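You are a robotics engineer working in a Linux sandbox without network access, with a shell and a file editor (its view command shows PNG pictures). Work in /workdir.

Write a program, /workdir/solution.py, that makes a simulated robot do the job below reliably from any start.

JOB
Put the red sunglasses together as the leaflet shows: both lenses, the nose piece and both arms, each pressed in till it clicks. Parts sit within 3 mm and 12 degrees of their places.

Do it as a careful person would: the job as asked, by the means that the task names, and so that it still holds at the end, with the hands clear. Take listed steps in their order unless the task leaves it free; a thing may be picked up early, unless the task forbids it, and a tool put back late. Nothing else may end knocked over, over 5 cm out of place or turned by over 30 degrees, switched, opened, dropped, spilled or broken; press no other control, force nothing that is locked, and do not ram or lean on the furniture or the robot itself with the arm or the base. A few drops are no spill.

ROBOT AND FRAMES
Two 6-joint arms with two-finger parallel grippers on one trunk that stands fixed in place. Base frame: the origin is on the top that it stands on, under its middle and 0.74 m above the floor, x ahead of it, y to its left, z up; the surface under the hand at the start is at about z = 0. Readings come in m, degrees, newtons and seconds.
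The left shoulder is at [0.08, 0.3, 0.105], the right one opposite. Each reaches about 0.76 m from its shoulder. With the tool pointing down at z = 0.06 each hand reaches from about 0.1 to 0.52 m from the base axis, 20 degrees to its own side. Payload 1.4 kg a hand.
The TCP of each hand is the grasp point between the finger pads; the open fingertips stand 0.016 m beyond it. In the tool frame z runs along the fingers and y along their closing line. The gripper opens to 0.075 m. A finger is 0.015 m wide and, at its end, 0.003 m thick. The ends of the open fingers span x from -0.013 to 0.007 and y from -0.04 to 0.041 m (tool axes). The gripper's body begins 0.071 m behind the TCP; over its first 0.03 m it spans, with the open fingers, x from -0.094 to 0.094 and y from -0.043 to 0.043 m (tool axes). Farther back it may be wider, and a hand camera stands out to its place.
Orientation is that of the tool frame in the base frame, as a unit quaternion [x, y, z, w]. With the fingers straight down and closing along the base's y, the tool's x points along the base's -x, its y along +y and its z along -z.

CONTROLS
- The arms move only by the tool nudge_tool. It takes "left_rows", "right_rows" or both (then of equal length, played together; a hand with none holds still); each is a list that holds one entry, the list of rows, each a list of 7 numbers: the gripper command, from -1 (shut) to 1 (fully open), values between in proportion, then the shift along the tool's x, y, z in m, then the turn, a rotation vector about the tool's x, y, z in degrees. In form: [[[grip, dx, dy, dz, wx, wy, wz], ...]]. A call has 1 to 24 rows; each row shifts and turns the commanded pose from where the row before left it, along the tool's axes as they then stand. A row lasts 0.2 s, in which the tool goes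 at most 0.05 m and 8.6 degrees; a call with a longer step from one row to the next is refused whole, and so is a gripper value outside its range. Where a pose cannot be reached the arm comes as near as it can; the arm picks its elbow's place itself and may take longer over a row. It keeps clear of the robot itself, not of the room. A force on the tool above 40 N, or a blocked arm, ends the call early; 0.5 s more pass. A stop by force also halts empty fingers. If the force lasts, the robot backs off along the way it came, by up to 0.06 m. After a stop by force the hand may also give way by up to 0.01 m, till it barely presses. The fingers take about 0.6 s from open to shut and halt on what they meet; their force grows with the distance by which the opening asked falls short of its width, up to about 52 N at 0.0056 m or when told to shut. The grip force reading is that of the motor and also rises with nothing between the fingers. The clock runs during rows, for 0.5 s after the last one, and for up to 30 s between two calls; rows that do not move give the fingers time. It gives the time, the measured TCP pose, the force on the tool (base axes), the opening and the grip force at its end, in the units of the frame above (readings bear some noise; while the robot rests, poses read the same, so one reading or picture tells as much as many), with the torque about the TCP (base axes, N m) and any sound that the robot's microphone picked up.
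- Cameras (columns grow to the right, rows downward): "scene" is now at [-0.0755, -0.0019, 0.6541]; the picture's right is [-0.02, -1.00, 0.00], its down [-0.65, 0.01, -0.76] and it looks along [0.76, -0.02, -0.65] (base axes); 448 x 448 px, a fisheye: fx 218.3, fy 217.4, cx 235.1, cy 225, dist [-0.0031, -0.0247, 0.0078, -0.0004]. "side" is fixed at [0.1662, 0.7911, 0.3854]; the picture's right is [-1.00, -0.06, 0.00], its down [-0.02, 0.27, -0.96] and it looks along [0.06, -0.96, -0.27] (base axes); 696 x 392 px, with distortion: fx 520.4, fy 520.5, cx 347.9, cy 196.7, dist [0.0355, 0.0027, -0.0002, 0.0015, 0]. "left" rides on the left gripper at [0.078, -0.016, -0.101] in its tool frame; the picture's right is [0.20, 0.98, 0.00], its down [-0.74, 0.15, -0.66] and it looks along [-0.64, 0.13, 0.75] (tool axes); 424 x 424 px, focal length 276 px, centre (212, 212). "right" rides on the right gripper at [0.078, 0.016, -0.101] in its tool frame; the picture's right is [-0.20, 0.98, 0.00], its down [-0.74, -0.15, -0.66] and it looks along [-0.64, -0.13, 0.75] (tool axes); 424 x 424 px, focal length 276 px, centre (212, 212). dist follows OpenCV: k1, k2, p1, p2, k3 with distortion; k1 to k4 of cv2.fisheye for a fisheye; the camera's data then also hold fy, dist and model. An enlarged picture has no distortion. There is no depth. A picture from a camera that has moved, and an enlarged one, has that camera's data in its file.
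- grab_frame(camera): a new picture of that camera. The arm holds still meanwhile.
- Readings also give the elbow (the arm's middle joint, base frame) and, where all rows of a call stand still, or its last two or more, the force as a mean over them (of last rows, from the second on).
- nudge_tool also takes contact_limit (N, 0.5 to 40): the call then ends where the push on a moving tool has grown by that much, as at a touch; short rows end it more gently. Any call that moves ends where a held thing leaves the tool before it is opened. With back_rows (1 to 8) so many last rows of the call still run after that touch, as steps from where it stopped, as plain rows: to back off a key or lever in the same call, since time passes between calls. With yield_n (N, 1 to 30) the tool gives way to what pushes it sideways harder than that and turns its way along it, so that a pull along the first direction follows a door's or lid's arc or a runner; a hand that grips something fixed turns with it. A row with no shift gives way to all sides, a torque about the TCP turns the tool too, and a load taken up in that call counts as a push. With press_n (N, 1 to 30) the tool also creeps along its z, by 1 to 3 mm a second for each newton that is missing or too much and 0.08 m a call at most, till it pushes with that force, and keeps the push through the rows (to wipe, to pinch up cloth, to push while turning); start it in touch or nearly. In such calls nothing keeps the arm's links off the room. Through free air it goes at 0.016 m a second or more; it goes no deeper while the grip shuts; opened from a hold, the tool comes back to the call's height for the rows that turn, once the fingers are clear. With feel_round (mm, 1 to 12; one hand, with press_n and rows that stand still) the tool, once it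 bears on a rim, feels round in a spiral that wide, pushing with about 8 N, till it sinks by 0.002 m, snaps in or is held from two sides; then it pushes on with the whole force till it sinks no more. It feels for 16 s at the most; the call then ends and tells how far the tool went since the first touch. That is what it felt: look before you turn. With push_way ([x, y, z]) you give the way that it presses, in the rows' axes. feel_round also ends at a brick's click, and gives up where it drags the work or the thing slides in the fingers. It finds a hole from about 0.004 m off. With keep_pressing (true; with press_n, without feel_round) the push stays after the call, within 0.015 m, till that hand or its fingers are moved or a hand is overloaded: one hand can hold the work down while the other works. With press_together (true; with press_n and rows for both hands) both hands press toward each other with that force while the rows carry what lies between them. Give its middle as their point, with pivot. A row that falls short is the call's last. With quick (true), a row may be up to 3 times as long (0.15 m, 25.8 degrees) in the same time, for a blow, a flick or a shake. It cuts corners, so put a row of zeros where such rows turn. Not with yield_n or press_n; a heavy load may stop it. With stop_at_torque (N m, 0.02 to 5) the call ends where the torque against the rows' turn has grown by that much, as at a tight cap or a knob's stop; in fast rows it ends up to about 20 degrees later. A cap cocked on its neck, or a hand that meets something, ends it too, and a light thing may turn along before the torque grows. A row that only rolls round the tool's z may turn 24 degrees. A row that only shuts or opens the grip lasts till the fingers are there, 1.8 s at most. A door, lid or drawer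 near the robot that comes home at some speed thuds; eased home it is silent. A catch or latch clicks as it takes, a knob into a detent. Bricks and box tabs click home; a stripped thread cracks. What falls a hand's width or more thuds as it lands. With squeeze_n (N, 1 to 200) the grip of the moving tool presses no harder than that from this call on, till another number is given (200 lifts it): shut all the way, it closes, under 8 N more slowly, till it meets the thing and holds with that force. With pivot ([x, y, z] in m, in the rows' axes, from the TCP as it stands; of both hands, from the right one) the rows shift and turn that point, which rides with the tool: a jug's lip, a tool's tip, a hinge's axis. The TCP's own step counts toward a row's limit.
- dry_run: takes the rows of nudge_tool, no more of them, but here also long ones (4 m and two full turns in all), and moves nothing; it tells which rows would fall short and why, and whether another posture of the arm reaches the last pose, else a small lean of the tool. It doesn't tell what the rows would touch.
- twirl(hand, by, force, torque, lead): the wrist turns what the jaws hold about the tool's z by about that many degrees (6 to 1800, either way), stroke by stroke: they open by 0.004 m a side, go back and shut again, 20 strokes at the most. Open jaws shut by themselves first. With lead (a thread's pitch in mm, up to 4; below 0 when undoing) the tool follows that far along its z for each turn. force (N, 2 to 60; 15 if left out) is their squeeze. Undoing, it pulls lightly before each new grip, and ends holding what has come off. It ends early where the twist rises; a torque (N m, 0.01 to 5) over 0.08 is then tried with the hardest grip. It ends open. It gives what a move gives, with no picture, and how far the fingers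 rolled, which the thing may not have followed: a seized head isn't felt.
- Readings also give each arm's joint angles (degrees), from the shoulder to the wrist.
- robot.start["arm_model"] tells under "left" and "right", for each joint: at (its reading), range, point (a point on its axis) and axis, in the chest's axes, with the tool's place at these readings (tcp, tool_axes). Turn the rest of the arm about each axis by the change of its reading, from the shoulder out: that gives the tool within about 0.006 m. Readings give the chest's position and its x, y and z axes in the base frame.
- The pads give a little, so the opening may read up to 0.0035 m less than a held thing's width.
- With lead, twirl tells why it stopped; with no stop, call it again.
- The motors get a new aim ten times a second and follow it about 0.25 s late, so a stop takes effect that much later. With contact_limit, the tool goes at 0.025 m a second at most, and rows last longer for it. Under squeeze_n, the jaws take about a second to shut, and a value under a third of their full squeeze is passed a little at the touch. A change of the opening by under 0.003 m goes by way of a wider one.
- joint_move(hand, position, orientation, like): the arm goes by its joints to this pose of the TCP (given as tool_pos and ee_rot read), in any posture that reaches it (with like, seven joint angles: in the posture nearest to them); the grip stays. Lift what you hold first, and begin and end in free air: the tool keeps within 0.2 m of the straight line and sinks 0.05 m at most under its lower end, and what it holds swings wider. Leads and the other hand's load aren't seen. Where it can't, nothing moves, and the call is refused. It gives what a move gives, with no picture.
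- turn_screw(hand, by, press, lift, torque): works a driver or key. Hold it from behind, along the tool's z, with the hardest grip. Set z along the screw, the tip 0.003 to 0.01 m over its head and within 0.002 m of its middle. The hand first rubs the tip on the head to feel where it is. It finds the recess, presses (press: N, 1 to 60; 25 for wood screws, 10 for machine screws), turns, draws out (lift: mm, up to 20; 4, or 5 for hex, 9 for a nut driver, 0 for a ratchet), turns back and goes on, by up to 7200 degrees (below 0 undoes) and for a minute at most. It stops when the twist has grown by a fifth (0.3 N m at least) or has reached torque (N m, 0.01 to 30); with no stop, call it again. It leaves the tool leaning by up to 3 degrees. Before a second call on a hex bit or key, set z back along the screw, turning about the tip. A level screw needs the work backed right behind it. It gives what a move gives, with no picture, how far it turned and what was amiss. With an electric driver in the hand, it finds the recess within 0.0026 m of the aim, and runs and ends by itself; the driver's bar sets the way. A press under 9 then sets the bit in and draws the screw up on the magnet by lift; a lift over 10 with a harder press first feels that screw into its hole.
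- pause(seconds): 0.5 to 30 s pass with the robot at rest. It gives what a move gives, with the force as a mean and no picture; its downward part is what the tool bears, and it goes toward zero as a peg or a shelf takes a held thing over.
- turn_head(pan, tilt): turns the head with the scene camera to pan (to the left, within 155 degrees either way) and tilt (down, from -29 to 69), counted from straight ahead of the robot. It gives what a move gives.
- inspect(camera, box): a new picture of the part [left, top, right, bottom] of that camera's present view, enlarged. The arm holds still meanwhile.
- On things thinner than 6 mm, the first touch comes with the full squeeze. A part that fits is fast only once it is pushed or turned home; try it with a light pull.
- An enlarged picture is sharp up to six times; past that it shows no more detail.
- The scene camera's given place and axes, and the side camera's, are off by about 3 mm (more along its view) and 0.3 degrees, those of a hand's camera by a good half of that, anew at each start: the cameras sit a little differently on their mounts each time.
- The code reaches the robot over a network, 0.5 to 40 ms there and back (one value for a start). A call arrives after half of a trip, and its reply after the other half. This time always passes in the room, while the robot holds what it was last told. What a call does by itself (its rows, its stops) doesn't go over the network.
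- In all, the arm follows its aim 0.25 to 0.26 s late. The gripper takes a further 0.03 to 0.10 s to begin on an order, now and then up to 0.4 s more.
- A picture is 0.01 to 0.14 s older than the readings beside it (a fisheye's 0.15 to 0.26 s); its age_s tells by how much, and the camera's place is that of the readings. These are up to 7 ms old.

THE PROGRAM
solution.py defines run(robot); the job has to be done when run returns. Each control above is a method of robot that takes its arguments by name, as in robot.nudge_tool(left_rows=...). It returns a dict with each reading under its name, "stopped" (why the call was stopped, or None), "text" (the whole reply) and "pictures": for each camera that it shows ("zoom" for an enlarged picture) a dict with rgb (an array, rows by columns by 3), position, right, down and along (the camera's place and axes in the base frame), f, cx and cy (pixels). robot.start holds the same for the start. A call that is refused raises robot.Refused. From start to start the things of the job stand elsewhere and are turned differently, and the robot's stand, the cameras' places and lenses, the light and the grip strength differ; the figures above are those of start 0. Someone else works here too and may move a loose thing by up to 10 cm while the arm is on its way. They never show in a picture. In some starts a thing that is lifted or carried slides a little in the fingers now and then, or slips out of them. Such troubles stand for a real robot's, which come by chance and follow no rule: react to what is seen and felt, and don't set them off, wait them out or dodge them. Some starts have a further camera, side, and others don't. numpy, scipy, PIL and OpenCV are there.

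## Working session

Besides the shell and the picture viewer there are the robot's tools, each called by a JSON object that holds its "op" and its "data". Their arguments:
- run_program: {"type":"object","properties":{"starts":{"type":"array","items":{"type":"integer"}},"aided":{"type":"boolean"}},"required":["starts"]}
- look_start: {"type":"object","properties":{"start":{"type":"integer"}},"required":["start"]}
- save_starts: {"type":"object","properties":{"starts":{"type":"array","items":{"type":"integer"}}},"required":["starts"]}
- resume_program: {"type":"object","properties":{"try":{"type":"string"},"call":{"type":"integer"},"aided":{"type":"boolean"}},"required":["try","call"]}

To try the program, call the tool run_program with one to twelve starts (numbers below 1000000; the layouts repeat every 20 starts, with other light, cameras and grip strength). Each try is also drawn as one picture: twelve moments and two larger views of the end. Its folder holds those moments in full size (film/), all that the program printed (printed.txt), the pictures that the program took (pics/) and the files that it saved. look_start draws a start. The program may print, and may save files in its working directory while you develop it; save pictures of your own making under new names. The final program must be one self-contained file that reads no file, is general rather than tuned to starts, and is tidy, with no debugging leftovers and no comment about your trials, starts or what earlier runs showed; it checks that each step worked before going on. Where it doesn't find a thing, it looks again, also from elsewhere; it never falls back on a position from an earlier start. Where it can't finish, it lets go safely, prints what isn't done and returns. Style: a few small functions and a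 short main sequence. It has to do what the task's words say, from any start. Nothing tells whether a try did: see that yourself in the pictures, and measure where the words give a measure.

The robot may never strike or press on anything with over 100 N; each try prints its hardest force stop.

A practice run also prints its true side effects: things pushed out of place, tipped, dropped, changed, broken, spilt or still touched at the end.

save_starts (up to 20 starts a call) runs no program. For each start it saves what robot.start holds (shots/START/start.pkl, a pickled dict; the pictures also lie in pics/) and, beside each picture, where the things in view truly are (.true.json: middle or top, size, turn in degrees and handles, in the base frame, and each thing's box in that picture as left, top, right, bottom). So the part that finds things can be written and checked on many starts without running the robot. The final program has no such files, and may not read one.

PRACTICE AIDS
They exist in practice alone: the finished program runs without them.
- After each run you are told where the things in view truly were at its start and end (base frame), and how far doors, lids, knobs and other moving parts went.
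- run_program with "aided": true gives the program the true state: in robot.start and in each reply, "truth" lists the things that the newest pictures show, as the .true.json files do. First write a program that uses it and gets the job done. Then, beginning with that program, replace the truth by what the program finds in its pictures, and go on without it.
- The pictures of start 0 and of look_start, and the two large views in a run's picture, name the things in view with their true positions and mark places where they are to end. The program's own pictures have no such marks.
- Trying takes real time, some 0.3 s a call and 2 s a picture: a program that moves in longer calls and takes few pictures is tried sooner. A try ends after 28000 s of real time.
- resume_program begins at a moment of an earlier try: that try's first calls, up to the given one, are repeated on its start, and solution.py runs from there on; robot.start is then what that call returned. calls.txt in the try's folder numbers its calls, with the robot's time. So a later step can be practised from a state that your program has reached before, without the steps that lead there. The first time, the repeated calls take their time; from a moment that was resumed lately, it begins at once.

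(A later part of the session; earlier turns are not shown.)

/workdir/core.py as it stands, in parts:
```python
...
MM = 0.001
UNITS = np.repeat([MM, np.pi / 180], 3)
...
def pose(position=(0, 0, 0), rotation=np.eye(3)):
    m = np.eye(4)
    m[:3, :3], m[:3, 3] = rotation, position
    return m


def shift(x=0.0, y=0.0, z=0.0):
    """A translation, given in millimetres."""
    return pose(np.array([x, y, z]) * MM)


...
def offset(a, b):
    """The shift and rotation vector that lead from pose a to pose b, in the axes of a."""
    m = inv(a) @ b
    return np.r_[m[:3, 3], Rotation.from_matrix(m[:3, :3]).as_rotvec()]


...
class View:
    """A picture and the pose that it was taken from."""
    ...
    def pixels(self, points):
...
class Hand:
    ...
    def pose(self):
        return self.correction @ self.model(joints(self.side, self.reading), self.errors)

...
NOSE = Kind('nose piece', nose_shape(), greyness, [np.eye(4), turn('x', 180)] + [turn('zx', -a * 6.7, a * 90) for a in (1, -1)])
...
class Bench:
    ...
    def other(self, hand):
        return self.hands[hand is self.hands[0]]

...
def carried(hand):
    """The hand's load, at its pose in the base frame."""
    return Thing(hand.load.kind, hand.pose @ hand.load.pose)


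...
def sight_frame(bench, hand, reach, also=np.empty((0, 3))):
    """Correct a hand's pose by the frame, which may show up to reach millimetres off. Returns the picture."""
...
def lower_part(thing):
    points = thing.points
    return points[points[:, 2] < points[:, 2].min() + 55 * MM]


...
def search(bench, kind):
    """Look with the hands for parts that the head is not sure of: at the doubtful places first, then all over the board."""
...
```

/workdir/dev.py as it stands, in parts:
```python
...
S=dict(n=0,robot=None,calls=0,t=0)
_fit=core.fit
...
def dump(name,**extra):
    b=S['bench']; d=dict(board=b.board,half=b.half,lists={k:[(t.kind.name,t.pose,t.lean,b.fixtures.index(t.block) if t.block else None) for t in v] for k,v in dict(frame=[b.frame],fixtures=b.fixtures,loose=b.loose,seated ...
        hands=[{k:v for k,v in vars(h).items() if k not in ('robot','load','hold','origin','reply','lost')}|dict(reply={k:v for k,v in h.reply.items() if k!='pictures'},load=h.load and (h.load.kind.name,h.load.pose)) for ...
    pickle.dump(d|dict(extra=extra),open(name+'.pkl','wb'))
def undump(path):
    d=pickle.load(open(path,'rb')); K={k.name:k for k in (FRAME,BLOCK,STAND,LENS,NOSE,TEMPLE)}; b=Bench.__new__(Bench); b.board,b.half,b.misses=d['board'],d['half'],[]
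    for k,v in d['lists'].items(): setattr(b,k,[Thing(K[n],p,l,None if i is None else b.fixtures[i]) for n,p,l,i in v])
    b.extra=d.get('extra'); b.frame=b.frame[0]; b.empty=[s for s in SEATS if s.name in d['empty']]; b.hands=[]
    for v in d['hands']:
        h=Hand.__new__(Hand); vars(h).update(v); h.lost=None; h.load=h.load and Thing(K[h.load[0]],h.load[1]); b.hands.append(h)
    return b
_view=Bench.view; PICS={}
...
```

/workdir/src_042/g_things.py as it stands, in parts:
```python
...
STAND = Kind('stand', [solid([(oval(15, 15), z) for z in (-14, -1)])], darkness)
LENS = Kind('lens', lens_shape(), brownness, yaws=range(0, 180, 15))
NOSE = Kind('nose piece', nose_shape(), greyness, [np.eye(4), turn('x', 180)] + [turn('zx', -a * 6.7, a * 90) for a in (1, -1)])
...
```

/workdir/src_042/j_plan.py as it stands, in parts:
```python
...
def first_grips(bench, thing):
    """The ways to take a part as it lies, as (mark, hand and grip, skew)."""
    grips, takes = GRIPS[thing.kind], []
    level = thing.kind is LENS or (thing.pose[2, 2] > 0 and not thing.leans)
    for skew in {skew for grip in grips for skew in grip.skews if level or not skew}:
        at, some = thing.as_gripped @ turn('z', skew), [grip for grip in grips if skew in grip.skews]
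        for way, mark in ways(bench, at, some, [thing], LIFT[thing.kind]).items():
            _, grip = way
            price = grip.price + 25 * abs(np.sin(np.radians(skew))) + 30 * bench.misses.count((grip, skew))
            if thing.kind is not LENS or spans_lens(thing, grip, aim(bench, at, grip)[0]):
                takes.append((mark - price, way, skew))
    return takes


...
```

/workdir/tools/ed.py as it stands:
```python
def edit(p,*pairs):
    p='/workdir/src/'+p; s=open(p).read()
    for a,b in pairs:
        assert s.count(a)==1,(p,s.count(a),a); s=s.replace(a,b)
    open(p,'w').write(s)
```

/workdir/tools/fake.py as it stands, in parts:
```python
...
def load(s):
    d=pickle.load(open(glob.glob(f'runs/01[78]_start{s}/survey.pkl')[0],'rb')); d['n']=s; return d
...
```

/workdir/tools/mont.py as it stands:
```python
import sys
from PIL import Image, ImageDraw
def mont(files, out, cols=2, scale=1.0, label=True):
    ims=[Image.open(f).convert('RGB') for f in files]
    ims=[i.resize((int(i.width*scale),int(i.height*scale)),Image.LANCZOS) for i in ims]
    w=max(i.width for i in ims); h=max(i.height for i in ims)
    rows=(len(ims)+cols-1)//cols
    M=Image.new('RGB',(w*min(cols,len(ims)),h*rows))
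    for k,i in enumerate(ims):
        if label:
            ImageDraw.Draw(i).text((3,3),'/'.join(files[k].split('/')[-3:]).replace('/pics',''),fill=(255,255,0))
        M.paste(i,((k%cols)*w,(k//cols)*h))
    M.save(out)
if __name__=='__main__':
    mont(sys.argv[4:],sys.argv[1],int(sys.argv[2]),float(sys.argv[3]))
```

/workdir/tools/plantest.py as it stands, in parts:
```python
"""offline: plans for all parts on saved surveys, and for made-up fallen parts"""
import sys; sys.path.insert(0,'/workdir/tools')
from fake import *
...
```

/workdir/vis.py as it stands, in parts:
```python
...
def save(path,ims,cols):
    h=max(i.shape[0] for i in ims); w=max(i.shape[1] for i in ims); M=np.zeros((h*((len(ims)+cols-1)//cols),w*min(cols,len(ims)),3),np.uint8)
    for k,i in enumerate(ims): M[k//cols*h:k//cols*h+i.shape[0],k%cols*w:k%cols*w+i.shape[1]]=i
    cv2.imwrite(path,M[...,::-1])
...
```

```bash
cd /workdir && cat > /tmp/e4.py <<'EOF'
import sys; sys.path.insert(0,'/workdir/tools')
from ed import edit
edit('g_things.py',("brownness, yaws=range(0, 180, 15))","brownness, yaws=range(-90, 90, 15))"))
edit('j_plan.py',("25 * abs(np.sin(np.radians(skew)))","5 * bool(skew)"))
EOF
python3 /tmp/e4.py && sh tools/build.sh && python3 tools/lint.py && python3 tools/plantest.py 0 1 2 4 5 6 7 8 12 13 14 15 16 19 | cut -c1-120; grep -B12 -A8 "clicks 5 False" runs/044_start174/log.txt | cut -c1-170
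```

```text
undefined set()
unused set()
unused attrs set()
lines 1504 long 0
0 l g1 s0  (0s) | r g0 s0  (0s) | r g2 s-12  (0s) | l g0 s0  (0s) | r g0 s0  (0s)
1 l g1 s0  (0s) | r g0 s0  (0s) | l g0 s12  (0s) | l g0 s0  (0s) | r g0 s0  (0s)
2 l g1 s0  (0s) | r g0 s0  (0s) | r g0 s12  (0s) | l g0 s0  (0s) | r g0 s0  (0s)
4 l g1 s0  (0s) | r g0 s0  (0s) | r g0 s0  (0s) | l g0 s0  (0s) | r g1 s0  (0s)
5 l g1 s0  (0s) | r g0 s0  (0s) | l g0 s0  (0s) | l g0 s0  (0s) | r g0 s0  (0s)
6 l g1 s0  (0s) | r g0 s0  (0s) | l g0 s0  (0s) | l g0 s0  (0s) | r g0 s0  (0s)
7 l g1 s0  (0s) | r g0 s0  (0s) | r g0 s0  (0s) | l g0 s0  (0s) | r g1 s0  (0s)
8 l g1 s0  (0s) | r g0 s0  (0s) | l g4 s0  (0s) | l g0 s0  (0s) | r g0 s0  (0s)
12 l g1 s0  (0s) | r g0 s0  (0s) | r g0 s0  (0s) | l g1 s0  (0s) | r g0 s0  (0s)
13 l g1 s0  (0s) | r g0 s0  (0s) | l g0 s0  (0s) | l g0 s0  (0s) | r g0 s0  (0s)
14 l g1 s0  (0s) | r g0 s0  (0s) | l g0 s0  (0s) | l g0 s0  (0s) | r g0 s0  (0s)
15 l g1 s0  (0s) | r g0 s0  (0s) | l g0 s0  (0s) | l g0 s0  (0s) | r g1 s0  (0s)
16 l g1 s0  (0s) | r g0 s0  (0s) | l g6 s0 stop (6s) | l g0 s0  (0s) | r g0 s0  (0s)
19 l g1 s0  (0s) | r g0 s0  (0s) | l g0 s0  (0s) | l g0 s0  (0s) | r g0 s0  (0s)
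   040_thing l q0.93 [0.16 0.14 0.  ] [ 0.2 -0.   0.1]
[139 t166] take w 13.1 held [ 1.43 -0.28 -0.31] [-0.  -0.2 -0.3]
   041_frame l q0.98 [-0.03  0.34  0.92] [0.2 1.8 0.8]
[143 t175] go_and_watch right [ 247.6 -197.3  113.6] [-179.5   25.3  -89.7]
   043_frame l q0.95 [-0.43 -0.07  0.55] [ 0.   0.4 -0.2]
   045_frame r q0.85 [-1.15  1.22 -0.58] [ 0.1 -0.   0.7]
   047_load l q0.79 [0.79 0.1  0.56] [-0.1  0.2 -0.4]
[145 t175] sight_load True err [19.53 -0.44 40.53] [-0.3 -2.7 -1.6] held [ 2.22 -0.19  0.25] [-0.1 -0.  -0.7]
   050_load l q0.55 [-0.25  0.05  0.13] [ 0.   0.  -0.1]
[148 t178] sight_load True err [1.78 2.27 8.83] [0.4 0.1 0.3] held [ 1.97 -0.13  0.38] [-0.1  0.  -0.8]
   053_load l q0.67 [-0.15  0.03 -0.03] [ 0.   0.  -0.1]
[151 t181] sight_load True err [-0.24 -0.08  8.45] [0.3 0.1 0.1] held [ 1.82 -0.1   0.35] [-0.1  0.1 -0.9]
[153 t185] clicks 5 False  F [3.2, -2.0, 6.1] [280.6 -29.8  39.3] [ 179.8   -0.3 -178.9]
   056_load l q0.69 [-0.39  0.02  0.1 ] [0. 0. 0.]
[155 t185] sight_load True err [-1.24  0.19  6.51] [0.2 0.3 0.2] held [ 1.43 -0.07  0.45] [-0.1  0.1 -0.9]
   057_frame l q0.95 [1.42 2.02 0.62] [0.2 0.2 0.3]
   059_frame r q0.86 [ 0.21  0.57 -0.18] [ 0. -0.  0.]
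   061_load l q0.78 [ 0.94 -0.11 -0.05] [-0.1 -0.4 -0.1]
[160 t189] sight_load True err [18.52 -2.35 41.43] [-0.2 -0.5  0.1] held [ 2.37 -0.2   0.4 ] [-0.2 -0.4 -1. ]
   064_load l q0.55 [-0.36  0.03  0.06] [0. 0. 0.]
[163 t193] sight_load True err [2.23 2.73 8.99] [ 0.2 -0.2  0.1] held [ 2.01 -0.16  0.45] [-0.2 -0.4 -1. ]
```

```bash
cd /workdir/runs/044_start174 && python3 /workdir/tools/mont.py /workdir/view/a.png 1 1.3 047_load.jpg 050_load.jpg; cd /workdir; cat > /tmp/q.py <<'EOF'
import glob,re,numpy as np,collections
Q=collections.defaultdict(list)
for f in sorted(glob.glob('runs/036*/log.txt')+glob.glob('runs/04[014]*/log.txt')):
    seat=None; q=None
    for l in open(f):
        if 'fit_part' in l: seat=l.split('fit_part')[1].strip().split()[-1]
        m=re.search(r'_(load|thing|frame) \w q([\d.]+)',l)
        if m and m[1]=='load': q=max(q or 0,float(m[2]))
        elif m: Q[seat if m[1]=='thing' else '',m[1]].append((float(m[2]),f[5:-8]))
        if 'sight_load' in l: Q[seat,'load'].append((q,f[5:-8])); q=None
for k,v in Q.items():
    print(k,len(v),np.percentile([x[0] for x in v],[1,5,25,50]).round(2),sorted(v)[:7])
EOF
python3 /tmp/q.py
```

```text
('', 'frame') 865 [0.71 0.86 0.94 0.97] [(0.56, '040_start118'), (0.58, '044_start172'), (0.64, '036_start101'), (0.64, '036_start101'), (0.64, '044_start172'), (0.69, '041_start136'), (0.69, '044_start172')]
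('lens', 'thing') 436 [0.73 0.85 0.93 0.97] [(0.68, '040_start113'), (0.69, '040_start113'), (0.69, '040_start113'), (0.72, '040_start113'), (0.73, '041_start149'), (0.73, '041_start149'), (0.75, '040_start119')]
('lens', 'load') 370 [0.63 0.69 0.79 0.87] [(0.57, '040_start123'), (0.6, '036_start111'), (0.61, '040_start123'), (0.63, '036_start101'), (0.63, '036_start105'), (0.63, '040_start121'), (0.64, '036_start105')]
('piece', 'thing') 248 [0.   0.41 0.84 0.9 ] [(0.0, '036_start100'), (0.0, '036_start102'), (0.0, '040_start116'), (0.0, '041_start138'), (0.0, '041_start141'), (0.0, '044_start173'), (0.02, '044_start168')]
('piece', 'load') 237 [0.4  0.48 0.66 0.74] [(0.32, '040_start121'), (0.34, '040_start121'), (0.4, '036_start110'), (0.4, '040_start118'), (0.41, '040_start118'), (0.41, '040_start118'), (0.42, '040_start118')]
('arm', 'thing') 368 [0.87 0.91 0.96 0.98] [(0.82, '041_start123'), (0.85, '040_start117'), (0.87, '036_start111'), (0.87, '040_start117'), (0.87, '041_start123'), (0.87, '041_start138'), (0.87, '041_start143')]
('arm', 'load') 569 [0.53 0.62 0.98 0.99] [(0.42, '040_start129'), (0.48, '040_start117'), (0.49, '040_start118'), (0.49, '040_start119'), (0.51, '040_start114'), (0.52, '044_start171'), (0.53, '041_start137')]
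```

View /workdir/view/a.png

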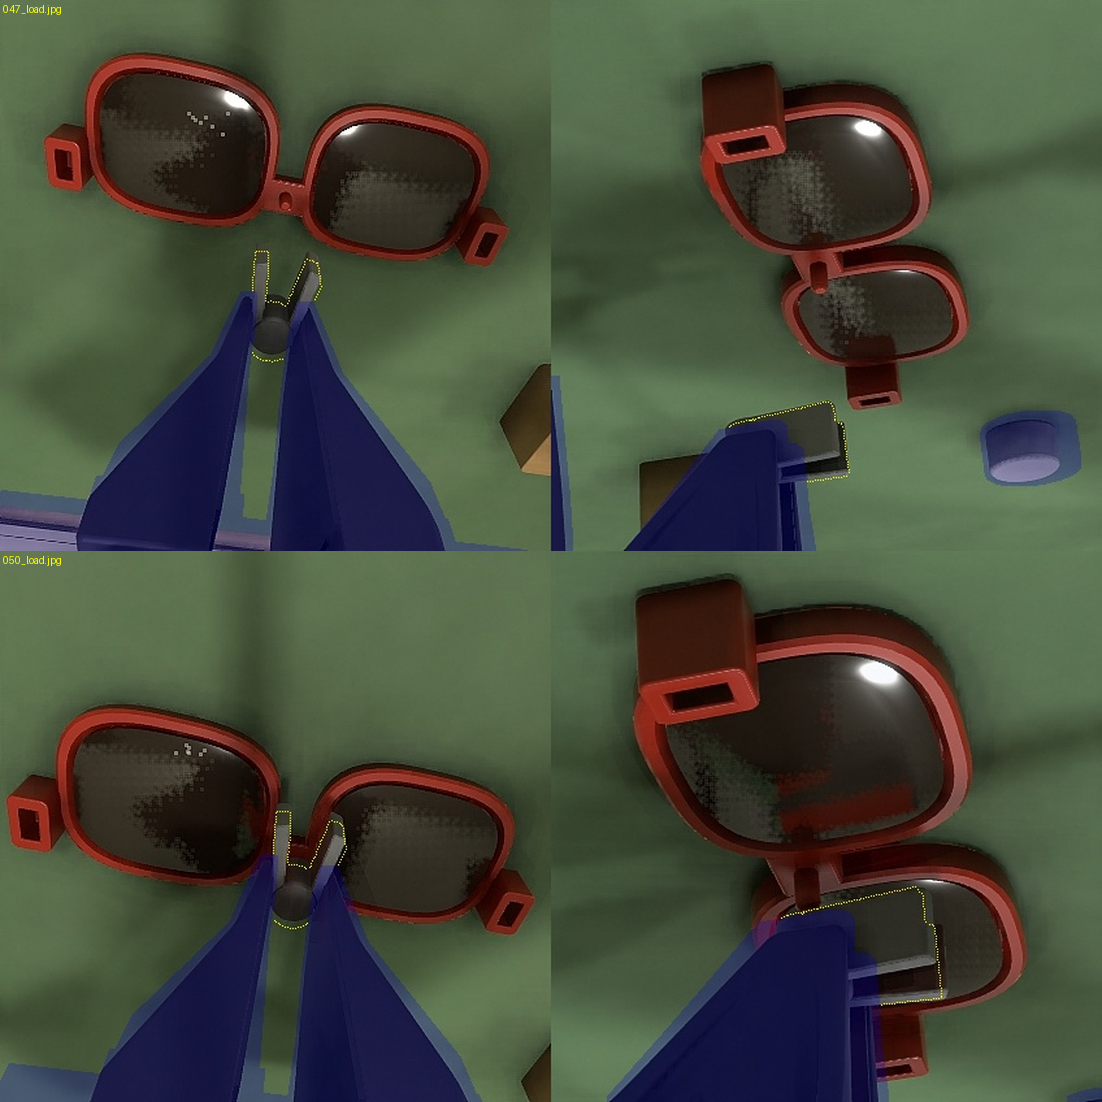

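```bash
cd /workdir && cat > /tmp/nv.py <<'EOF'
import sys; sys.path.insert(0,'/workdir')
import dev,core,glob
from dev import *
from multiprocessing import Pool
def one(f):
    b=undump(f); e=b.extra
    h=next(x for x in b.hands if x.name==e['hand']); o=b.other(h)
    views=[dev._view(b,x,e['pics'][x.name],h.load) for x in (h,o)]
    pads=h.pose@shift(z=10); guess=h.pose@e['before']; both=carried(h).pose; R=(3,2.5,2,1.6,1.3,1.3)
    own,q1=dev._fit(NOSE.shape,NOSE.tint,guess,views[:1],np.array([2,.8,.05,.5,.3,2]),R,None,pads)
    side,q2=dev._fit(NOSE.shape,NOSE.tint,guess,views[1:],np.array([2,.05,2,.3,1,.3]),R,None,pads)
    d=lambda m:(offset(guess,m)/UNITS)[[0,2]]
    return f[5:17],d(own),q1,d(side),q2,d(both),(offset(inv(e['hold']),e['before'])/UNITS)[[0,2]]
fs=[sorted(glob.glob(r+'/load_nose*.pkl'))[0] for r in sorted(glob.glob('runs/04[14]_*')) if glob.glob(r+'/load_nose*.pkl')]
with Pool(6) as p: rows=p.map(one,fs)
np.set_printoptions(precision=2,suppress=True)
for r in rows: print(r[0],'own',r[1],round(r[2],2),'side',r[3],round(r[4],2),'both',r[5],'take',r[6])
for k in (1,3,5): print(np.median([r[k] for r in rows],0))
EOF
python3 /tmp/nv.py
```

```text
041_start120 own [-1.    0.27] 0.9 side [-0.32  0.94] 0.9 both [-1.16  0.9 ] take [-0.59 -0.3 ]
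041_start122 own [-0.73 -0.  ] 0.99 side [0.99 0.7 ] 0.98 both [-1.18  0.57] take [-0.27 -0.39]
041_start123 own [0.96 0.  ] 1.0 side [2.2  1.74] 0.6 both [0.05 1.72] take [-0.4   0.27]
041_start130 own [1.5 0. ] 0.9 side [3.04 1.49] 0.91 both [0.7  1.23] take [-0.41 -1.46]
041_start131 own [-0.08  0.  ] 1.0 side [1.13 1.62] 1.0 both [-1.02  1.51] take [ 0.61 -0.5 ]
041_start136 own [0.25 0.  ] 0.86 side [0.56 0.77] 0.88 both [-0.18  0.76] take [-0.32 -0.3 ]
041_start137 own [0.96 0.51] 0.32 side [0.81 1.9 ] 0.88 both [0.82 1.94] take [-0.4  1. ]
041_start138 own [0.1 0. ] 0.92 side [1.67 1.76] 0.98 both [-0.94  1.56] take [-0.62 -0.67]
041_start141 own [-0.7  0. ] 0.99 side [0.96 0.8 ] 1.0 both [0.89 0.76] take [ 0.2 -0.6]
041_start143 own [-0.24  0.  ] 0.87 side [0.71 1.36] 0.99 both [0.66 1.71] take [-0.64 -1.15]
041_start149 own [ 1.78 -0.47] 0.96 side [1.95 1.78] 0.95 both [1.57 1.69] take [-1.33  0.61]
041_start150 own [1.61 0.  ] 0.96 side [2.93 1.48] 1.0 both [0.45 1.71] take [-0.6  1.6]
044_start163 own [ 0.09 -0.  ] 0.99 side [1.35 1.35] 0.96 both [-0.67  1.18] take [0.16 0.23]
044_start164 own [ 1.1 -0. ] 0.93 side [2.37 1.34] 0.98 both [0.47 1.19] take [-0.36  0.34]
044_start165 own [1.12 0.  ] 1.0 side [-0.08  0.67] 0.58 both [0.67 0.68] take [0.02 0.01]
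044_start166 own [-0.07  0.  ] 0.96 side [ 2.07 -0.16] 0.99 both [ 0.3  -0.49] take [-0.26 -1.07]
044_start167 own [-0.37 -0.  ] 1.0 side [ 1.39 -0.29] 1.0 both [ 0.04 -0.46] take [0.18 0.33]
044_start168 own [0.33 0.  ] 0.83 side [1.52 1.  ] 0.96 both [1.38 0.94] take [0.34 0.92]
044_start169 own [ 0.63 -0.17] 0.93 side [0.98 1.33] 0.88 both [0.49 1.32] take [-0.32  0.26]
044_start170 own [-0.84  0.  ] 1.0 side [1.37 0.35] 0.93 both [-1.09  0.34] take [0.62 0.52]
044_start171 own [ 0.26 -0.  ] 0.96 side [2.05 0.88] 0.96 both [-0.28  0.85] take [-0.19 -1.17]
044_start172 own [0.03 0.  ] 0.98 side [1.66 0.32] 0.93 both [-0.05  0.33] take [ 0.31 -0.07]
044_start173 own [0.02 0.  ] 0.96 side [1.63 1.14] 0.97 both [-0.66  1.08] take [0.12 0.22]
044_start174 own [-1.15  0.  ] 1.0 side [0.87 0.66] 1.0 both [0.79 0.56] take [ 1.43 -0.31]
[0.09 0.  ]
[1.38 1.07]
[0.17 1.01]
```

```bash
cd /workdir && cat > solution.py <<'EOF'
import sys; sys.path.insert(0,'/workdir')
import dev, core
from dev import *
f=core.clicks
def clicks(h,force):
    r=f(h,force)
    if r and h.load:
        b=dev.S['bench']; keep=h.load.pose
        pics={x.name:core.sight_frame(b,x,4,lower_part(carried(h))) for x in b.hands}
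        dev.dump('home_'+b.empty[0].name.replace(' ','_'),pics=pics,hand=h.name,before=keep)
    return r
core.clicks=clicks
run=quiet
EOF
python3 -c "import solution"
```

```text
(no output)
```

{"op": "run_program", "data": {"starts": [175,176,177,178,179,180,181,182], "aided": false}}

```text
start 175: the program ran to its end; ended at 303 s after 266 calls; force stops 0; side effects: none; picture: runs/045_start175/film.png
truly, at the start (base frame, m): dark lens middle [0.244, 0.17, 0.024], turned -90.0 degrees; sunglasses arm middle [0.347, 0.162, 0.08], turned -90.0 degrees; dark lens middle [0.244, -0.13, 0.024], turned -90.0 degrees; sunglasses arm middle [0.347, -0.118, 0.08], turned -90.0 degrees; nose piece middle [0.329, -0.011, 0.015], turned -35.0 degrees; green work board middle [0.334, 0.02, 0.019], turned -90.0 degrees; sunglasses frame middle [0.274, 0.02, 0.016], turned -90.0 degrees; leaflet middle [0.626, 0.05, 0.133], turned -92.0 degrees
truly, at the end (base frame, m): dark lens middle [0.272, 0.053, 0.012], turned -90.0 degrees; sunglasses arm middle [0.272, 0.087, 0.081], turned -89.0 degrees; dark lens middle [0.273, -0.016, 0.012], turned -89.0 degrees; sunglasses arm middle [0.274, -0.05, 0.081], turned -88.0 degrees; nose piece middle [0.273, 0.019, 0.021], turned -89.0 degrees; green work board middle [0.334, 0.02, 0.019], turned -90.0 degrees; sunglasses frame middle [0.273, 0.019, 0.016], turned -89.0 degrees; leaflet middle [0.626, 0.05, 0.133], turned -92.0 degrees
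calls 266 t 303.2 cpu 25

start 176: the program ran to its end; ended at 340 s after 283 calls; force stops 0; side effects: none; picture: runs/045_start176/film.png
truly, at the start (base frame, m): dark lens middle [0.194, 0.12, 0.024], turned -90.0 degrees; sunglasses arm middle [0.297, 0.112, 0.08], turned -90.0 degrees; dark lens middle [0.194, -0.18, 0.024], turned -90.0 degrees; sunglasses arm middle [0.297, -0.168, 0.08], turned -90.0 degrees; nose piece middle [0.294, 0.145, 0.015], turned 5.0 degrees; leaflet middle [0.565, 0.075, 0.133], turned -89.0 degrees; green work board middle [0.284, -0.03, 0.019], turned -90.0 degrees; sunglasses frame middle [0.224, -0.03, 0.016], turned -90.0 degrees
truly, at the end (base frame, m): dark lens middle [0.224, 0.004, 0.012], turned -90.0 degrees; sunglasses arm middle [0.224, 0.038, 0.081], turned -91.0 degrees; dark lens middle [0.224, -0.065, 0.012], turned -90.0 degrees; sunglasses arm middle [0.224, -0.099, 0.081], turned -90.0 degrees; nose piece middle [0.225, -0.031, 0.021], turned -90.0 degrees; leaflet middle [0.565, 0.075, 0.133], turned -89.0 degrees; green work board middle [0.284, -0.03, 0.019], turned -90.0 degrees; sunglasses frame middle [0.224, -0.031, 0.016], turned -90.0 degrees
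calls 283 t 340.0 cpu 31

start 177: the program ran to its end; ended at 286 s after 260 calls; force stops 0; side effects: none; picture: runs/045_start177/film.png
truly, at the start (base frame, m): dark lens middle [0.244, 0.07, 0.024], turned -90.0 degrees; sunglasses arm middle [0.347, 0.062, 0.08], turned -90.0 degrees; dark lens middle [0.244, -0.23, 0.024], turned -90.0 degrees; sunglasses arm middle [0.347, -0.218, 0.08], turned -90.0 degrees; nose piece middle [0.084, -0.041, 0.007], turned -3.0 degrees; green work board middle [0.334, -0.08, 0.019], turned -90.0 degrees; sunglasses frame middle [0.274, -0.08, 0.016], turned -90.0 degrees; leaflet middle [0.625, -0.084, 0.133], turned -92.0 degrees; folded grey t-shirt middle [0.15, 0.598, 0.029], turned -89.0 degrees; folded grey t-shirt middle [0.157, 0.601, 0.009], turned -91.0 degrees
truly, at the end (base frame, m): dark lens middle [0.275, -0.046, 0.012], turned -91.0 degrees; sunglasses arm middle [0.276, -0.011, 0.081], turned -93.0 degrees; dark lens middle [0.274, -0.115, 0.012], turned -91.0 degrees; sunglasses arm middle [0.274, -0.149, 0.081], turned -90.0 degrees; nose piece middle [0.276, -0.08, 0.021], turned -91.0 degrees; green work board middle [0.334, -0.08, 0.019], turned -90.0 degrees; sunglasses frame middle [0.275, -0.08, 0.016], turned -91.0 degrees; leaflet middle [0.625, -0.084, 0.133], turned -92.0 degrees; folded grey t-shirt middle [0.15, 0.598, 0.029], turned -89.0 degrees; folded grey t-shirt middle [0.157, 0.601, 0.009], turned -91.0 degrees
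calls 260 t 286.0 cpu 23

start 178: the program ran to its end; ended at 498 s after 333 calls; force stops 0; side effects: none; picture: runs/045_start178/film.png
truly, at the start (base frame, m): dark lens middle [0.244, 0.12, 0.024], turned -90.0 degrees; sunglasses arm middle [0.347, 0.112, 0.08], turned -90.0 degrees; dark lens middle [0.244, -0.18, 0.024], turned -90.0 degrees; sunglasses arm middle [0.347, -0.168, 0.08], turned -90.0 degrees; nose piece middle [0.091, 0.078, 0.007], turned 115.0 degrees; green work board middle [0.334, -0.03, 0.019], turned -90.0 degrees; sunglasses frame middle [0.274, -0.03, 0.016], turned -90.0 degrees; leaflet middle [0.633, -0.044, 0.133], turned -92.0 degrees; folded grey t-shirt middle [0.15, 0.648, 0.029], turned -89.0 degrees
truly, at the end (base frame, m): dark lens middle [0.274, 0.004, 0.012], turned -89.0 degrees; sunglasses arm middle [0.347, 0.112, 0.08], turned -90.0 degrees; dark lens middle [0.273, -0.065, 0.012], turned -91.0 degrees; sunglasses arm middle [0.347, -0.168, 0.08], turned -90.0 degrees; nose piece middle [0.102, 0.175, 0.007], turned 163.0 degrees; green work board middle [0.334, -0.03, 0.019], turned -90.0 degrees; sunglasses frame middle [0.274, -0.03, 0.016], turned -90.0 degrees; leaflet middle [0.633, -0.044, 0.133], turned -92.0 degrees
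Setback: the left hand fell short.
Setback: the left hand fell short.
Setback: the left hand fell short.
Setback: the left hand fell short.
Setback: the left hand fell short.
Not fitted: nose piece, left arm, right arm
calls 333 t 498.1 cpu 139

start 179: the program ran to its end; ended at 326 s after 282 calls; force stops 0; side effects: none; picture: runs/045_start179/film.png
truly, at the start (base frame, m): dark lens middle [0.244, 0.12, 0.024], turned -90.0 degrees; sunglasses arm middle [0.347, 0.112, 0.08], turned -90.0 degrees; dark lens middle [0.244, -0.18, 0.024], turned -90.0 degrees; sunglasses arm middle [0.347, -0.168, 0.08], turned -90.0 degrees; nose piece middle [0.172, 0.054, 0.015], turned -32.0 degrees; green work board middle [0.334, -0.03, 0.019], turned -90.0 degrees; sunglasses frame middle [0.274, -0.03, 0.016], turned -90.0 degrees; leaflet middle [0.624, -0.064, 0.133], turned -91.0 degrees; folded grey t-shirt middle [0.15, 0.648, 0.029], turned -89.0 degrees; folded grey t-shirt middle [0.157, 0.651, 0.009], turned -91.0 degrees
truly, at the end (base frame, m): dark lens middle [0.272, 0.003, 0.012], turned -89.0 degrees; sunglasses arm middle [0.272, 0.037, 0.081], turned -90.0 degrees; dark lens middle [0.272, -0.066, 0.012], turned -89.0 degrees; sunglasses arm middle [0.273, -0.1, 0.081], turned -88.0 degrees; nose piece middle [0.273, -0.031, 0.021], turned -89.0 degrees; green work board middle [0.334, -0.03, 0.019], turned -90.0 degrees; leaflet middle [0.624, -0.064, 0.133], turned -91.0 degrees; sunglasses frame middle [0.272, -0.031, 0.016], turned -89.0 degrees; folded grey t-shirt middle [0.15, 0.648, 0.029], turned -89.0 degrees; folded grey t-shirt middle [0.157, 0.651, 0.009], turned -91.0 degrees
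calls 282 t 325.8 cpu 33

start 180: the program ran to its end; ended at 282 s after 240 calls; force stops 0; side effects: none; picture: runs/045_start180/film.png
truly, at the start (base frame, m): dark lens middle [0.194, 0.07, 0.024], turned -90.0 degrees; sunglasses arm middle [0.297, 0.062, 0.08], turned -90.0 degrees; dark lens middle [0.194, -0.23, 0.024], turned -90.0 degrees; sunglasses arm middle [0.297, -0.218, 0.08], turned -90.0 degrees; nose piece middle [0.322, -0.156, 0.015], turned -29.0 degrees; green work board middle [0.284, -0.08, 0.019], turned -90.0 degrees; sunglasses frame middle [0.224, -0.08, 0.016], turned -90.0 degrees; leaflet middle [0.58, -0.054, 0.133], turned -90.0 degrees; folded grey t-shirt middle [0.1, 0.598, 0.029], turned -89.0 degrees; folded grey t-shirt middle [0.107, 0.601, 0.009], turned -91.0 degrees
truly, at the end (base frame, m): dark lens middle [0.222, -0.046, 0.012], turned -90.0 degrees; sunglasses arm middle [0.223, -0.012, 0.081], turned -89.0 degrees; dark lens middle [0.222, -0.115, 0.012], turned -90.0 degrees; sunglasses arm middle [0.223, -0.149, 0.081], turned -90.0 degrees; nose piece middle [0.223, -0.08, 0.021], turned -89.0 degrees; green work board middle [0.284, -0.08, 0.019], turned -90.0 degrees; leaflet middle [0.58, -0.054, 0.133], turned -90.0 degrees; sunglasses frame middle [0.222, -0.08, 0.016], turned -90.0 degrees
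calls 240 t 281.8 cpu 24

start 181: the program ran to its end; ended at 292 s after 244 calls; force stops 0; side effects: none; picture: runs/045_start181/film.png
truly, at the start (base frame, m): dark lens middle [0.244, 0.12, 0.024], turned -90.0 degrees; sunglasses arm middle [0.347, 0.112, 0.08], turned -90.0 degrees; dark lens middle [0.244, -0.18, 0.024], turned -90.0 degrees; sunglasses arm middle [0.347, -0.168, 0.08], turned -90.0 degrees; nose piece middle [0.334, 0.031, 0.015], turned 95.0 degrees; green work board middle [0.334, -0.03, 0.019], turned -90.0 degrees; leaflet middle [0.618, -0.068, 0.133], turned -90.0 degrees; sunglasses frame middle [0.274, -0.03, 0.016], turned -90.0 degrees; folded grey t-shirt middle [0.15, 0.648, 0.029], turned -89.0 degrees
truly, at the end (base frame, m): dark lens middle [0.274, 0.004, 0.012], turned -90.0 degrees; sunglasses arm middle [0.274, 0.038, 0.081], turned -89.0 degrees; dark lens middle [0.274, -0.065, 0.012], turned -91.0 degrees; sunglasses arm middle [0.275, -0.099, 0.081], turned -90.0 degrees; nose piece middle [0.275, -0.031, 0.021], turned -92.0 degrees; green work board middle [0.334, -0.03, 0.019], turned -90.0 degrees; leaflet middle [0.618, -0.068, 0.133], turned -90.0 degrees; sunglasses frame middle [0.274, -0.031, 0.016], turned -90.0 degrees
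calls 244 t 291.6 cpu 26

start 182: the program ran to its end; ended at 295 s after 261 calls; force stops 0; side effects: none; picture: runs/045_start182/film.png
truly, at the start (base frame, m): dark lens middle [0.194, 0.07, 0.024], turned -90.0 degrees; sunglasses arm middle [0.297, 0.062, 0.08], turned -90.0 degrees; dark lens middle [0.194, -0.23, 0.024], turned -90.0 degrees; sunglasses arm middle [0.297, -0.218, 0.08], turned -90.0 degrees; green work board middle [0.284, -0.08, 0.019], turned -90.0 degrees; leaflet middle [0.57, -0.064, 0.133], turned -92.0 degrees; sunglasses frame middle [0.224, -0.08, 0.016], turned -90.0 degrees; folded grey t-shirt middle [0.1, 0.598, 0.029], turned -89.0 degrees; folded grey t-shirt middle [0.107, 0.601, 0.009], turned -91.0 degrees
truly, at the end (base frame, m): dark lens middle [0.223, -0.046, 0.012], turned -90.0 degrees; sunglasses arm middle [0.223, -0.012, 0.081], turned -90.0 degrees; dark lens middle [0.223, -0.115, 0.012], turned -90.0 degrees; sunglasses arm middle [0.224, -0.149, 0.081], turned -90.0 degrees; nose piece middle [0.224, -0.08, 0.021], turned -91.0 degrees; green work board middle [0.284, -0.08, 0.019], turned -90.0 degrees; leaflet middle [0.57, -0.064, 0.133], turned -92.0 degrees; sunglasses frame middle [0.223, -0.08, 0.016], turned -90.0 degrees
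calls 261 t 294.5 cpu 26
```

```bash
cd /workdir; awk '/fit_part +nose/{p=1} p' runs/045_start178/log.txt | cut -c1-330 | head -60
```

```text
[134 t159] fit_part  nose piece
[134 t159] plan left grip 8 skew 0 at [84.2 77.4  0. ] [   0.     0.  -155.7] stop False
[134 t159] hover 
   036_thing l q0.00 [-0.  0.  0.] [0. 0. 0.]
   037_close nose piece q0.66 [40.3 48.5  2.2] [-22.2  12.3 164.4]
   038_close nose piece q0.74 [53.7 34.9  2.2] [ 19.2  16.7 -86.2]
   039_close nose piece q0.80 [53.1  7.3 13.6] [-110.6   -3.1  -73.4]
[142 t174] look_closely 
Setback: the nose piece is not where it was.
[142 t174] back_off 
[153] survey frame [274. -28.   8.] -0; arm [ 355. -168.   12.] -0; arm [355. 113.  12.] 1 hints [('nose piece', array([102., 178.,   7.])), ('nose piece', array([  32., -263.,    7.])), ('nose piece', array([ 31., 264.,   7.])), ('nose piece', array([  66., -380.,    7.])), ('nose piece', array([  77., -206.,    7.]))]
[153 t190] fit_part  nose piece
[154 t198] go_and_watch left [ 43.1 148.   77.2] [ 179.8   -9.8 -165. ]
   040_close nose piece q1.00 [ 83.1 212.1   2.4] [19.5 21.7 -7.9]
   041_close nose piece q0.94 [104.2 172.8   0.2] [  -0.6    1.9 -106.8]
[155 t198] look_closely nose piece [104.2 172.8   0.2] [  -0.6    1.9 -106.8]
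[155 t198] plan left grip 0 skew -12 at [104.2 172.8   0.2] [  -0.6    1.9 -106.8] stop False
[155 t198] hover 
   042_thing l q0.68 [-0.76  2.73 -1.33] [-0.5  1.1  0.1]
   043_thing l q0.68 [ 0.39  0.07 -0.09] [0.6 0.1 0.2]
[163] !! nudge_tool None ["left hand out of reach, approached as far as the arm can: row 1 (row 1: the arm would meet the robot's body; short by 0.004 m and 0.0 degrees)"] [-0.1, 0.9, 1.2] [-0.2, -0.2, -0.7]
[164] !! nudge_tool None ["left hand out of reach, approached as far as the arm can: row 1 (row 1: the arm would meet the robot's body; short by 0.004 m and 0.0 degrees)"] [0.4, -0.5, 1.9] [0.0, 0.2, 0.2]
[165] !! nudge_tool None ["left hand out of reach, approached as far as the arm can: row 1 (row 1: the arm would meet the robot's body; short by 0.004 m and 0.0 degrees)"] [-0.2, 0.8, 0.8] [-0.2, -0.1, 0.4]
[166] !! nudge_tool None ["left hand out of reach, approached as far as the arm can: row 1 (row 1: the arm would meet the robot's body; short by 0.004 m and 0.0 degrees)"] [-0.4, -0.5, 1.2] [0.3, 0.2, -0.1]
   take failed: width 34.6 want 13.2
Setback: the left hand fell short.
[166 t222] back_off 
[177] survey frame [274. -28.   8.] -0; arm [ 355. -168.   12.] -0; arm [355. 113.  12.] 1 hints [('nose piece', array([102., 178.,   7.])), ('nose piece', array([  32., -263.,    7.])), ('nose piece', array([ 31., 264.,   7.])), ('nose piece', array([ 77., 211.,   7.])), ('nose piece', array([ 77., 211.,   7.]))]
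[177 t230] fit_part  nose piece
[178 t238] go_and_watch left [ 43.3 147.9  78.9] [ 179.8   -9.9 -165.4]
   044_close nose piece q0.95 [103.  173.    0.2] [  -0.6    1.6 -106.6]
[179 t238] look_closely nose piece [103.  173.    0.2] [  -0.6    1.6 -106.6]
[179 t238] plan left grip 0 skew -12 at [103.  173.    0.2] [  -0.6    1.6 -106.6] stop False
[179 t238] hover 
   045_thing l q0.73 [-0.41  2.7  -0.41] [1.8 0.9 0.2]
[184] !! nudge_tool None ["left hand out of reach, approached as far as the arm can: row 3 (row 3: the arm would meet the robot's body; short by 0.004 m and 1.0 degrees)"] [2.1, -2.5, -0.1] [0.1, 0.3, -1.1]
[185] !! nudge_tool None ["left hand out of reach, approached as far as the arm can: row 1 (row 1: the arm would meet the robot's body; short by 0.003 m and 1.0 degrees)"] [2.3, -2.1, 0.8] [-0.2, -0.7, 0.3]
[186] !! nudge_tool None ["left hand out of reach, approached as far as the arm can: row 2 (row 2: the arm would meet the robot's body; short by 0.003 m and 1.0 degrees)"] [0.9, -1.2, 0.5] [-0.1, 0.3, 0.0]
[187] !! nudge_tool None ["left hand out of reach, approached as far as the arm can: row 1 (row 1: the arm would meet the robot's body; short by 0.003 m and 1.0 degrees)"] [1.8, -1.3, 1.0] [0.3, -1.0, -0.2]
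   take failed: width 34.5 want 13.2
Setback: the left hand fell short.
[187 t256] back_off 
[199] survey frame [274. -28.   8.] -0; arm [ 355. -168.   12.] -0; arm [355. 113.  12.] 1 hints [('nose piece', array([102., 178.,   7.])), ('nose piece', array([  32., -264.,    7.])), ('nose piece', array([ 30., 264.,   7.])), ('nose piece', array([ 77., 211.,   7.]))]
[199 t265] fit_part  nose piece
[200 t273] go_and_watch left [ 54.5 133.   78.2] [-180.    -9.9 -150.3]
   046_close nose piece q0.95 [102.4 172.8   0.1] [  -0.3    1.2 -106.6]
   047_close nose piece q0.99 [ 86.3 205.8   9.3] [ -3.5 -26.6 -25.9]
[201 t273] look_closely nose piece [102.4 172.8   0.1] [  -0.3    1.2 -106.6]
[201 t273] plan left grip 0 skew -12 at [102.4 172.8   0.1] [  -0.3    1.2 -106.6] stop False
[201 t273] hover 
   048_thing l q0.70 [-0.19  2.66 -0.41] [1.3 1.1 0.5]
[206] !! nudge_tool None ["left hand out of reach, approached as far as the arm can: row 3 (row 3: the arm would meet the robot's body; short by 0.004 m and 1.0 degrees)"] [0.4, -0.2, 1.6] [0.1, 0.4, -0.1]
[207] !! nudge_tool None ["left hand out of reach, approached as far as the arm can: row 1 (row 1: the arm would meet the robot's body; short by 0.004 m and 1.0 degrees)"] [0.4, -0.5, 1.2] [0.2, 0.6, 0.1]
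[208] !! nudge_tool None ["left hand out of reach, approached as far as the arm can: row 1 (row 1: the arm would meet the robot's body; short by 0.004 m and 1.0 degrees)"] [0.4, -0.5, 0.7] [-0.3, -0.5, 0.0]
[209] !! nudge_tool None ["left hand out of reach, approached as far as the arm can: row 1 (row 1: the arm would meet the robot's body; short by 0.004 m and 1.0 degrees)"] [0.3, -0.9, 0.5] [-0.1, 0.4, -0.8]
   take failed: width 34.6 want 13.2
Setback: the left hand fell short.
[209 t294] back_off 
[221] survey frame [274. -28.   8.] -0; arm [ 355. -168.   12.] -0; arm [355. 113.  12.] 1 hints [('nose piece', array([102., 178.,   7.])), ('nose piece', array([  32., -264.,    7.])), ('nose piece', array([ 31., 264.,   7.])), ('nose piece', array([  66., -380.,    7.])), ('nose piece', array([ 76., 211.,   7.])), ('nose piec
[221 t302] fit_part  nose piece
```

View /workdir/runs/045_start178/film.png

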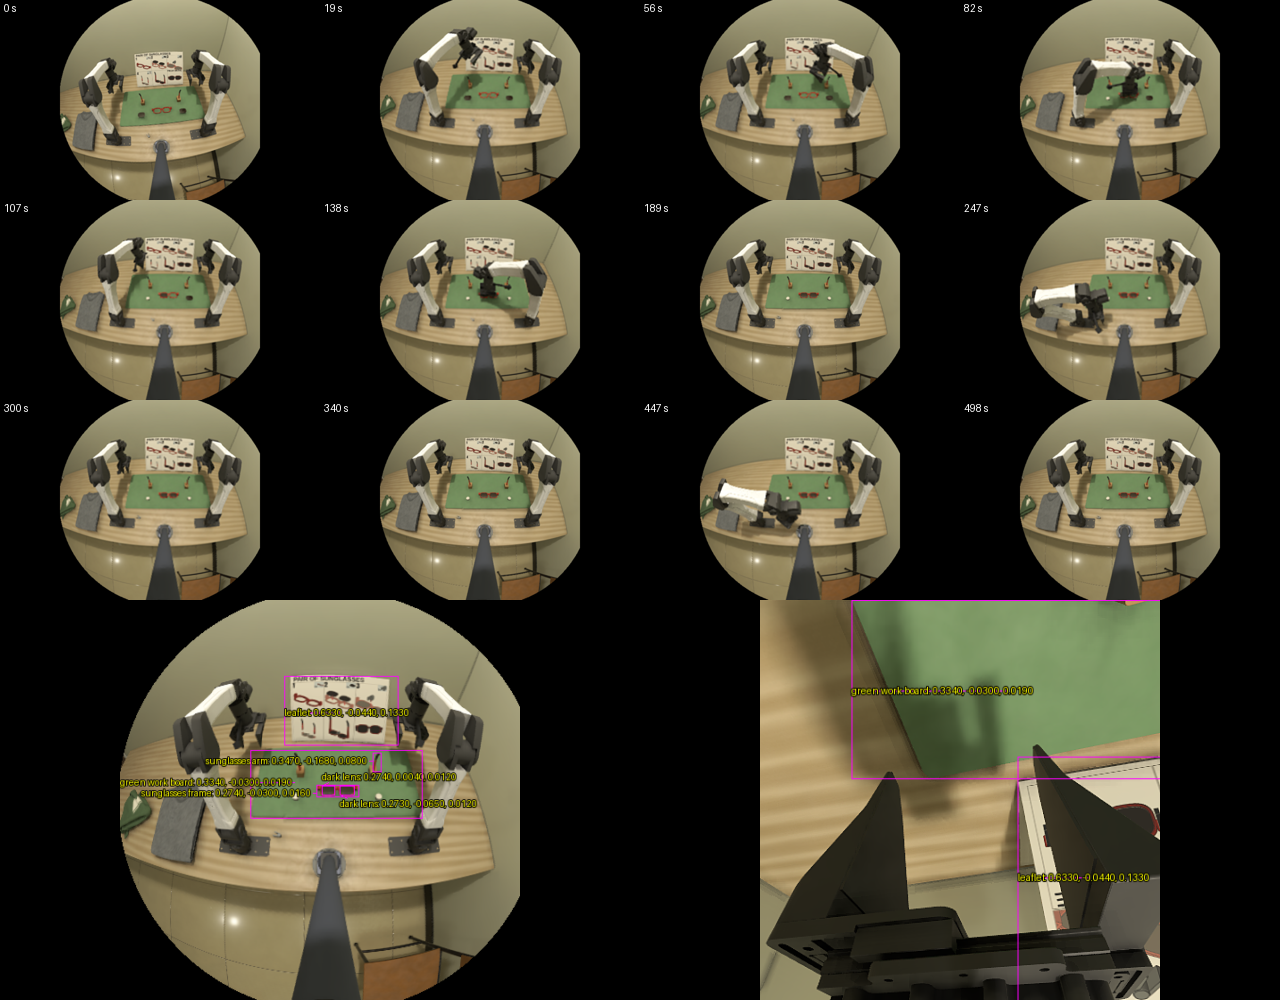

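```bash
cd /workdir && ls runs | grep ^039; cat runs/039*/solution.py | head -60; head -c 1500 runs/039*/printed.txt
```

```text
039_start0
039_start1
039_start2
import sys; sys.path.insert(0,'/workdir')
from dbg import *
def run(robot):
    b=Bench(robot); rng=np.random.default_rng(int(robot.start['pictures']['scene']['rgb'].sum()))
    robot.turn_head(pan=0,tilt=62)
    b.board,b.half=shift(290,0,8),np.array([.165,.32]); out=[]
    while len(out)<450:
        h=b.hands[rng.integers(2)]
        tool=shift(rng.uniform(0,400),h.side*rng.uniform(-100,480),rng.uniform(15,220))@turn('xyz',rng.normal(0,5),rng.uniform(-32,32),rng.uniform(-180,180))@DOWN
        q=h.angles(tool)
        if (q<LOWEST+3).any() or (q>HIGHEST-3).any() or h.side*q[0]<-100: continue
        o=b.other(h)
        room=Room(h.side,75,np.concatenate(b.furniture()[:-1]+[o.balls()]),lambda p:0)
        if room.gap(tool)<2: continue
        reach=norm(tool[:2,3]-[.06,.3*h.side])
        if reach>.3 and room.gap(tool)>34 and rng.random()<.85: continue
        s=offset(h.reading,tool)
        try: t=robot.dry_run(**{h.name+'_rows':[[[1,*s[:3].tolist(),*np.degrees(s[3:]).tolist()]]]})['text']
        except robot.Refused as e: t='REF '+str(e)
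        out.append((h.side,tool,q,room.gap(tool),h.reaches(tool),t))
    pickle.dump(out,open('dry.pkl','wb')); print(out[0][-1]); print(next(o[-1] for o in out if 'body' in o[-1]))
import sys; sys.path.insert(0,'/workdir')
from dbg import *
def run(robot):
    b=Bench(robot); rng=np.random.default_rng(int(robot.start['pictures']['scene']['rgb'].sum()))
    robot.turn_head(pan=0,tilt=62)
    b.board,b.half=shift(290,0,8),np.array([.165,.32]); out=[]
    while len(out)<450:
        h=b.hands[rng.integers(2)]
        tool=shift(rng.uniform(0,400),h.side*rng.uniform(-100,480),rng.uniform(15,220))@turn('xyz',rng.normal(0,5),rng.uniform(-32,32),rng.uniform(-180,180))@DOWN
        q=h.angles(tool)
        if (q<LOWEST+3).any() or (q>HIGHEST-3).any() or h.side*q[0]<-100: continue
        o=b.other(h)
        room=Room(h.side,75,np.concatenate(b.furniture()[:-1]+[o.balls()]),lambda p:0)
        if room.gap(tool)<2: continue
        reach=norm(tool[:2,3]-[.06,.3*h.side])
        if reach>.3 and room.gap(tool)>34 and rng.random()<.85: continue
        s=offset(h.reading,tool)
        try: t=robot.dry_run(**{h.name+'_rows':[[[1,*s[:3].tolist(),*np.degrees(s[3:]).tolist()]]]})['text']
        except robot.Refused as e: t='REF '+str(e)
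        out.append((h.side,tool,q,room.gap(tool),h.reaches(tool),t))
    pickle.dump(out,open('dry.pkl','wb')); print(out[0][-1]); print(next(o[-1] for o in out if 'body' in o[-1]))
import sys; sys.path.insert(0,'/workdir')
from dbg import *
def run(robot):
    b=Bench(robot); rng=np.random.default_rng(int(robot.start['pictures']['scene']['rgb'].sum()))
    robot.turn_head(pan=0,tilt=62)
    b.board,b.half=shift(290,0,8),np.array([.165,.32]); out=[]
    while len(out)<450:
        h=b.hands[rng.integers(2)]
        tool=shift(rng.uniform(0,400),h.side*rng.uniform(-100,480),rng.uniform(15,220))@turn('xyz',rng.normal(0,5),rng.uniform(-32,32),rng.uniform(-180,180))@DOWN
        q=h.angles(tool)
        if (q<LOWEST+3).any() or (q>HIGHEST-3).any() or h.side*q[0]<-100: continue
        o=b.other(h)
        room=Room(h.side,75,np.concatenate(b.furniture()[:-1]+[o.balls()]),lambda p:0)
        if room.gap(tool)<2: continue
        reach=norm(tool[:2,3]-[.06,.3*h.side])
        if reach>.3 and room.gap(tool)>34 and rng.random()<.85: continue
        s=offset(h.reading,tool)
        try: t=robot.dry_run(**{h.name+'_rows':[[[1,*s[:3].tolist(),*np.degrees(s[3:]).tolist()]]]})['text']
==> runs/039_start0/printed.txt <==
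every row is in reach
right hand would fall short: row 1 (row 1: the arm would meet the robot's body; short by 0.008 m and 1.0 degrees; no clear posture reaches the last pose from here; it does with the tool turned by [-14.0, -5.0, 1.0] degrees about the base axes)

==> runs/039_start1/printed.txt <==
left hand would fall short: row 1 (row 1: the arm would meet the robot's body; short by 0.079 m and 27.0 degrees; no clear posture reaches the last pose from here)
left hand would fall short: row 1 (row 1: the arm would meet the robot's body; short by 0.079 m and 27.0 degrees; no clear posture reaches the last pose from here)

==> runs/039_start2/printed.txt <==
every row is in reach
right hand would fall short: row 1 (row 1: the arm would meet the robot's body; short by 0.068 m and 14.0 degrees; no clear posture reaches the last pose from here; it does with the tool turned by [-23.0, 19.0, -1.0] degrees about the base axes)
```

```bash
cd /workdir && cat > /tmp/top.py <<'EOF'
import sys; sys.path.insert(0,'/workdir'); sys.path.insert(0,'/workdir/tools')
from dbg import *
import core,json,glob
from PIL import Image
def pic(p):
    d=json.load(open(p[:-4]+'.json')); d['rgb']=np.array(Image.open(p).convert('RGB')); return d
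fs=sorted(glob.glob('runs/045_start178/pics/*.png')); i=[k for k,f in enumerate(fs) if f.endswith('scene.png')][2]
X,Y=np.mgrid[200:-60:-.75,440:-440:-.75]; out=np.zeros((*X.shape,3),np.uint8); best=np.zeros(X.shape)
for f in fs[i+1:i+4]:
    v=View(pic(f)); at=v.pixels(np.stack([X,Y,X*0+5],-1)*MM).astype(np.float32); ins=np.minimum(at,v.size-1-at).min(2)
    out[ins>best]=cv2.remap(v.picture['rgb'],at,None,1)[ins>best]; best=np.maximum(best,ins)
for x in range(-50,200,50): cv2.line(out,(0,int((200-x)/.75)),(out.shape[1],int((200-x)/.75)),(0,255,255),1); cv2.putText(out,str(x),(0,int((200-x)/.75)),0,.4,(255,255,0))
for y in range(-400,401,100): cv2.line(out,(int((440-y)/.75),0),(int((440-y)/.75),400),(0,255,255),1); cv2.putText(out,str(y),(int((440-y)/.75),12),0,.4,(255,255,0))
Image.fromarray(out).save('view/a.png')
EOF
python3 /tmp/top.py
```

```text
(no output)
```

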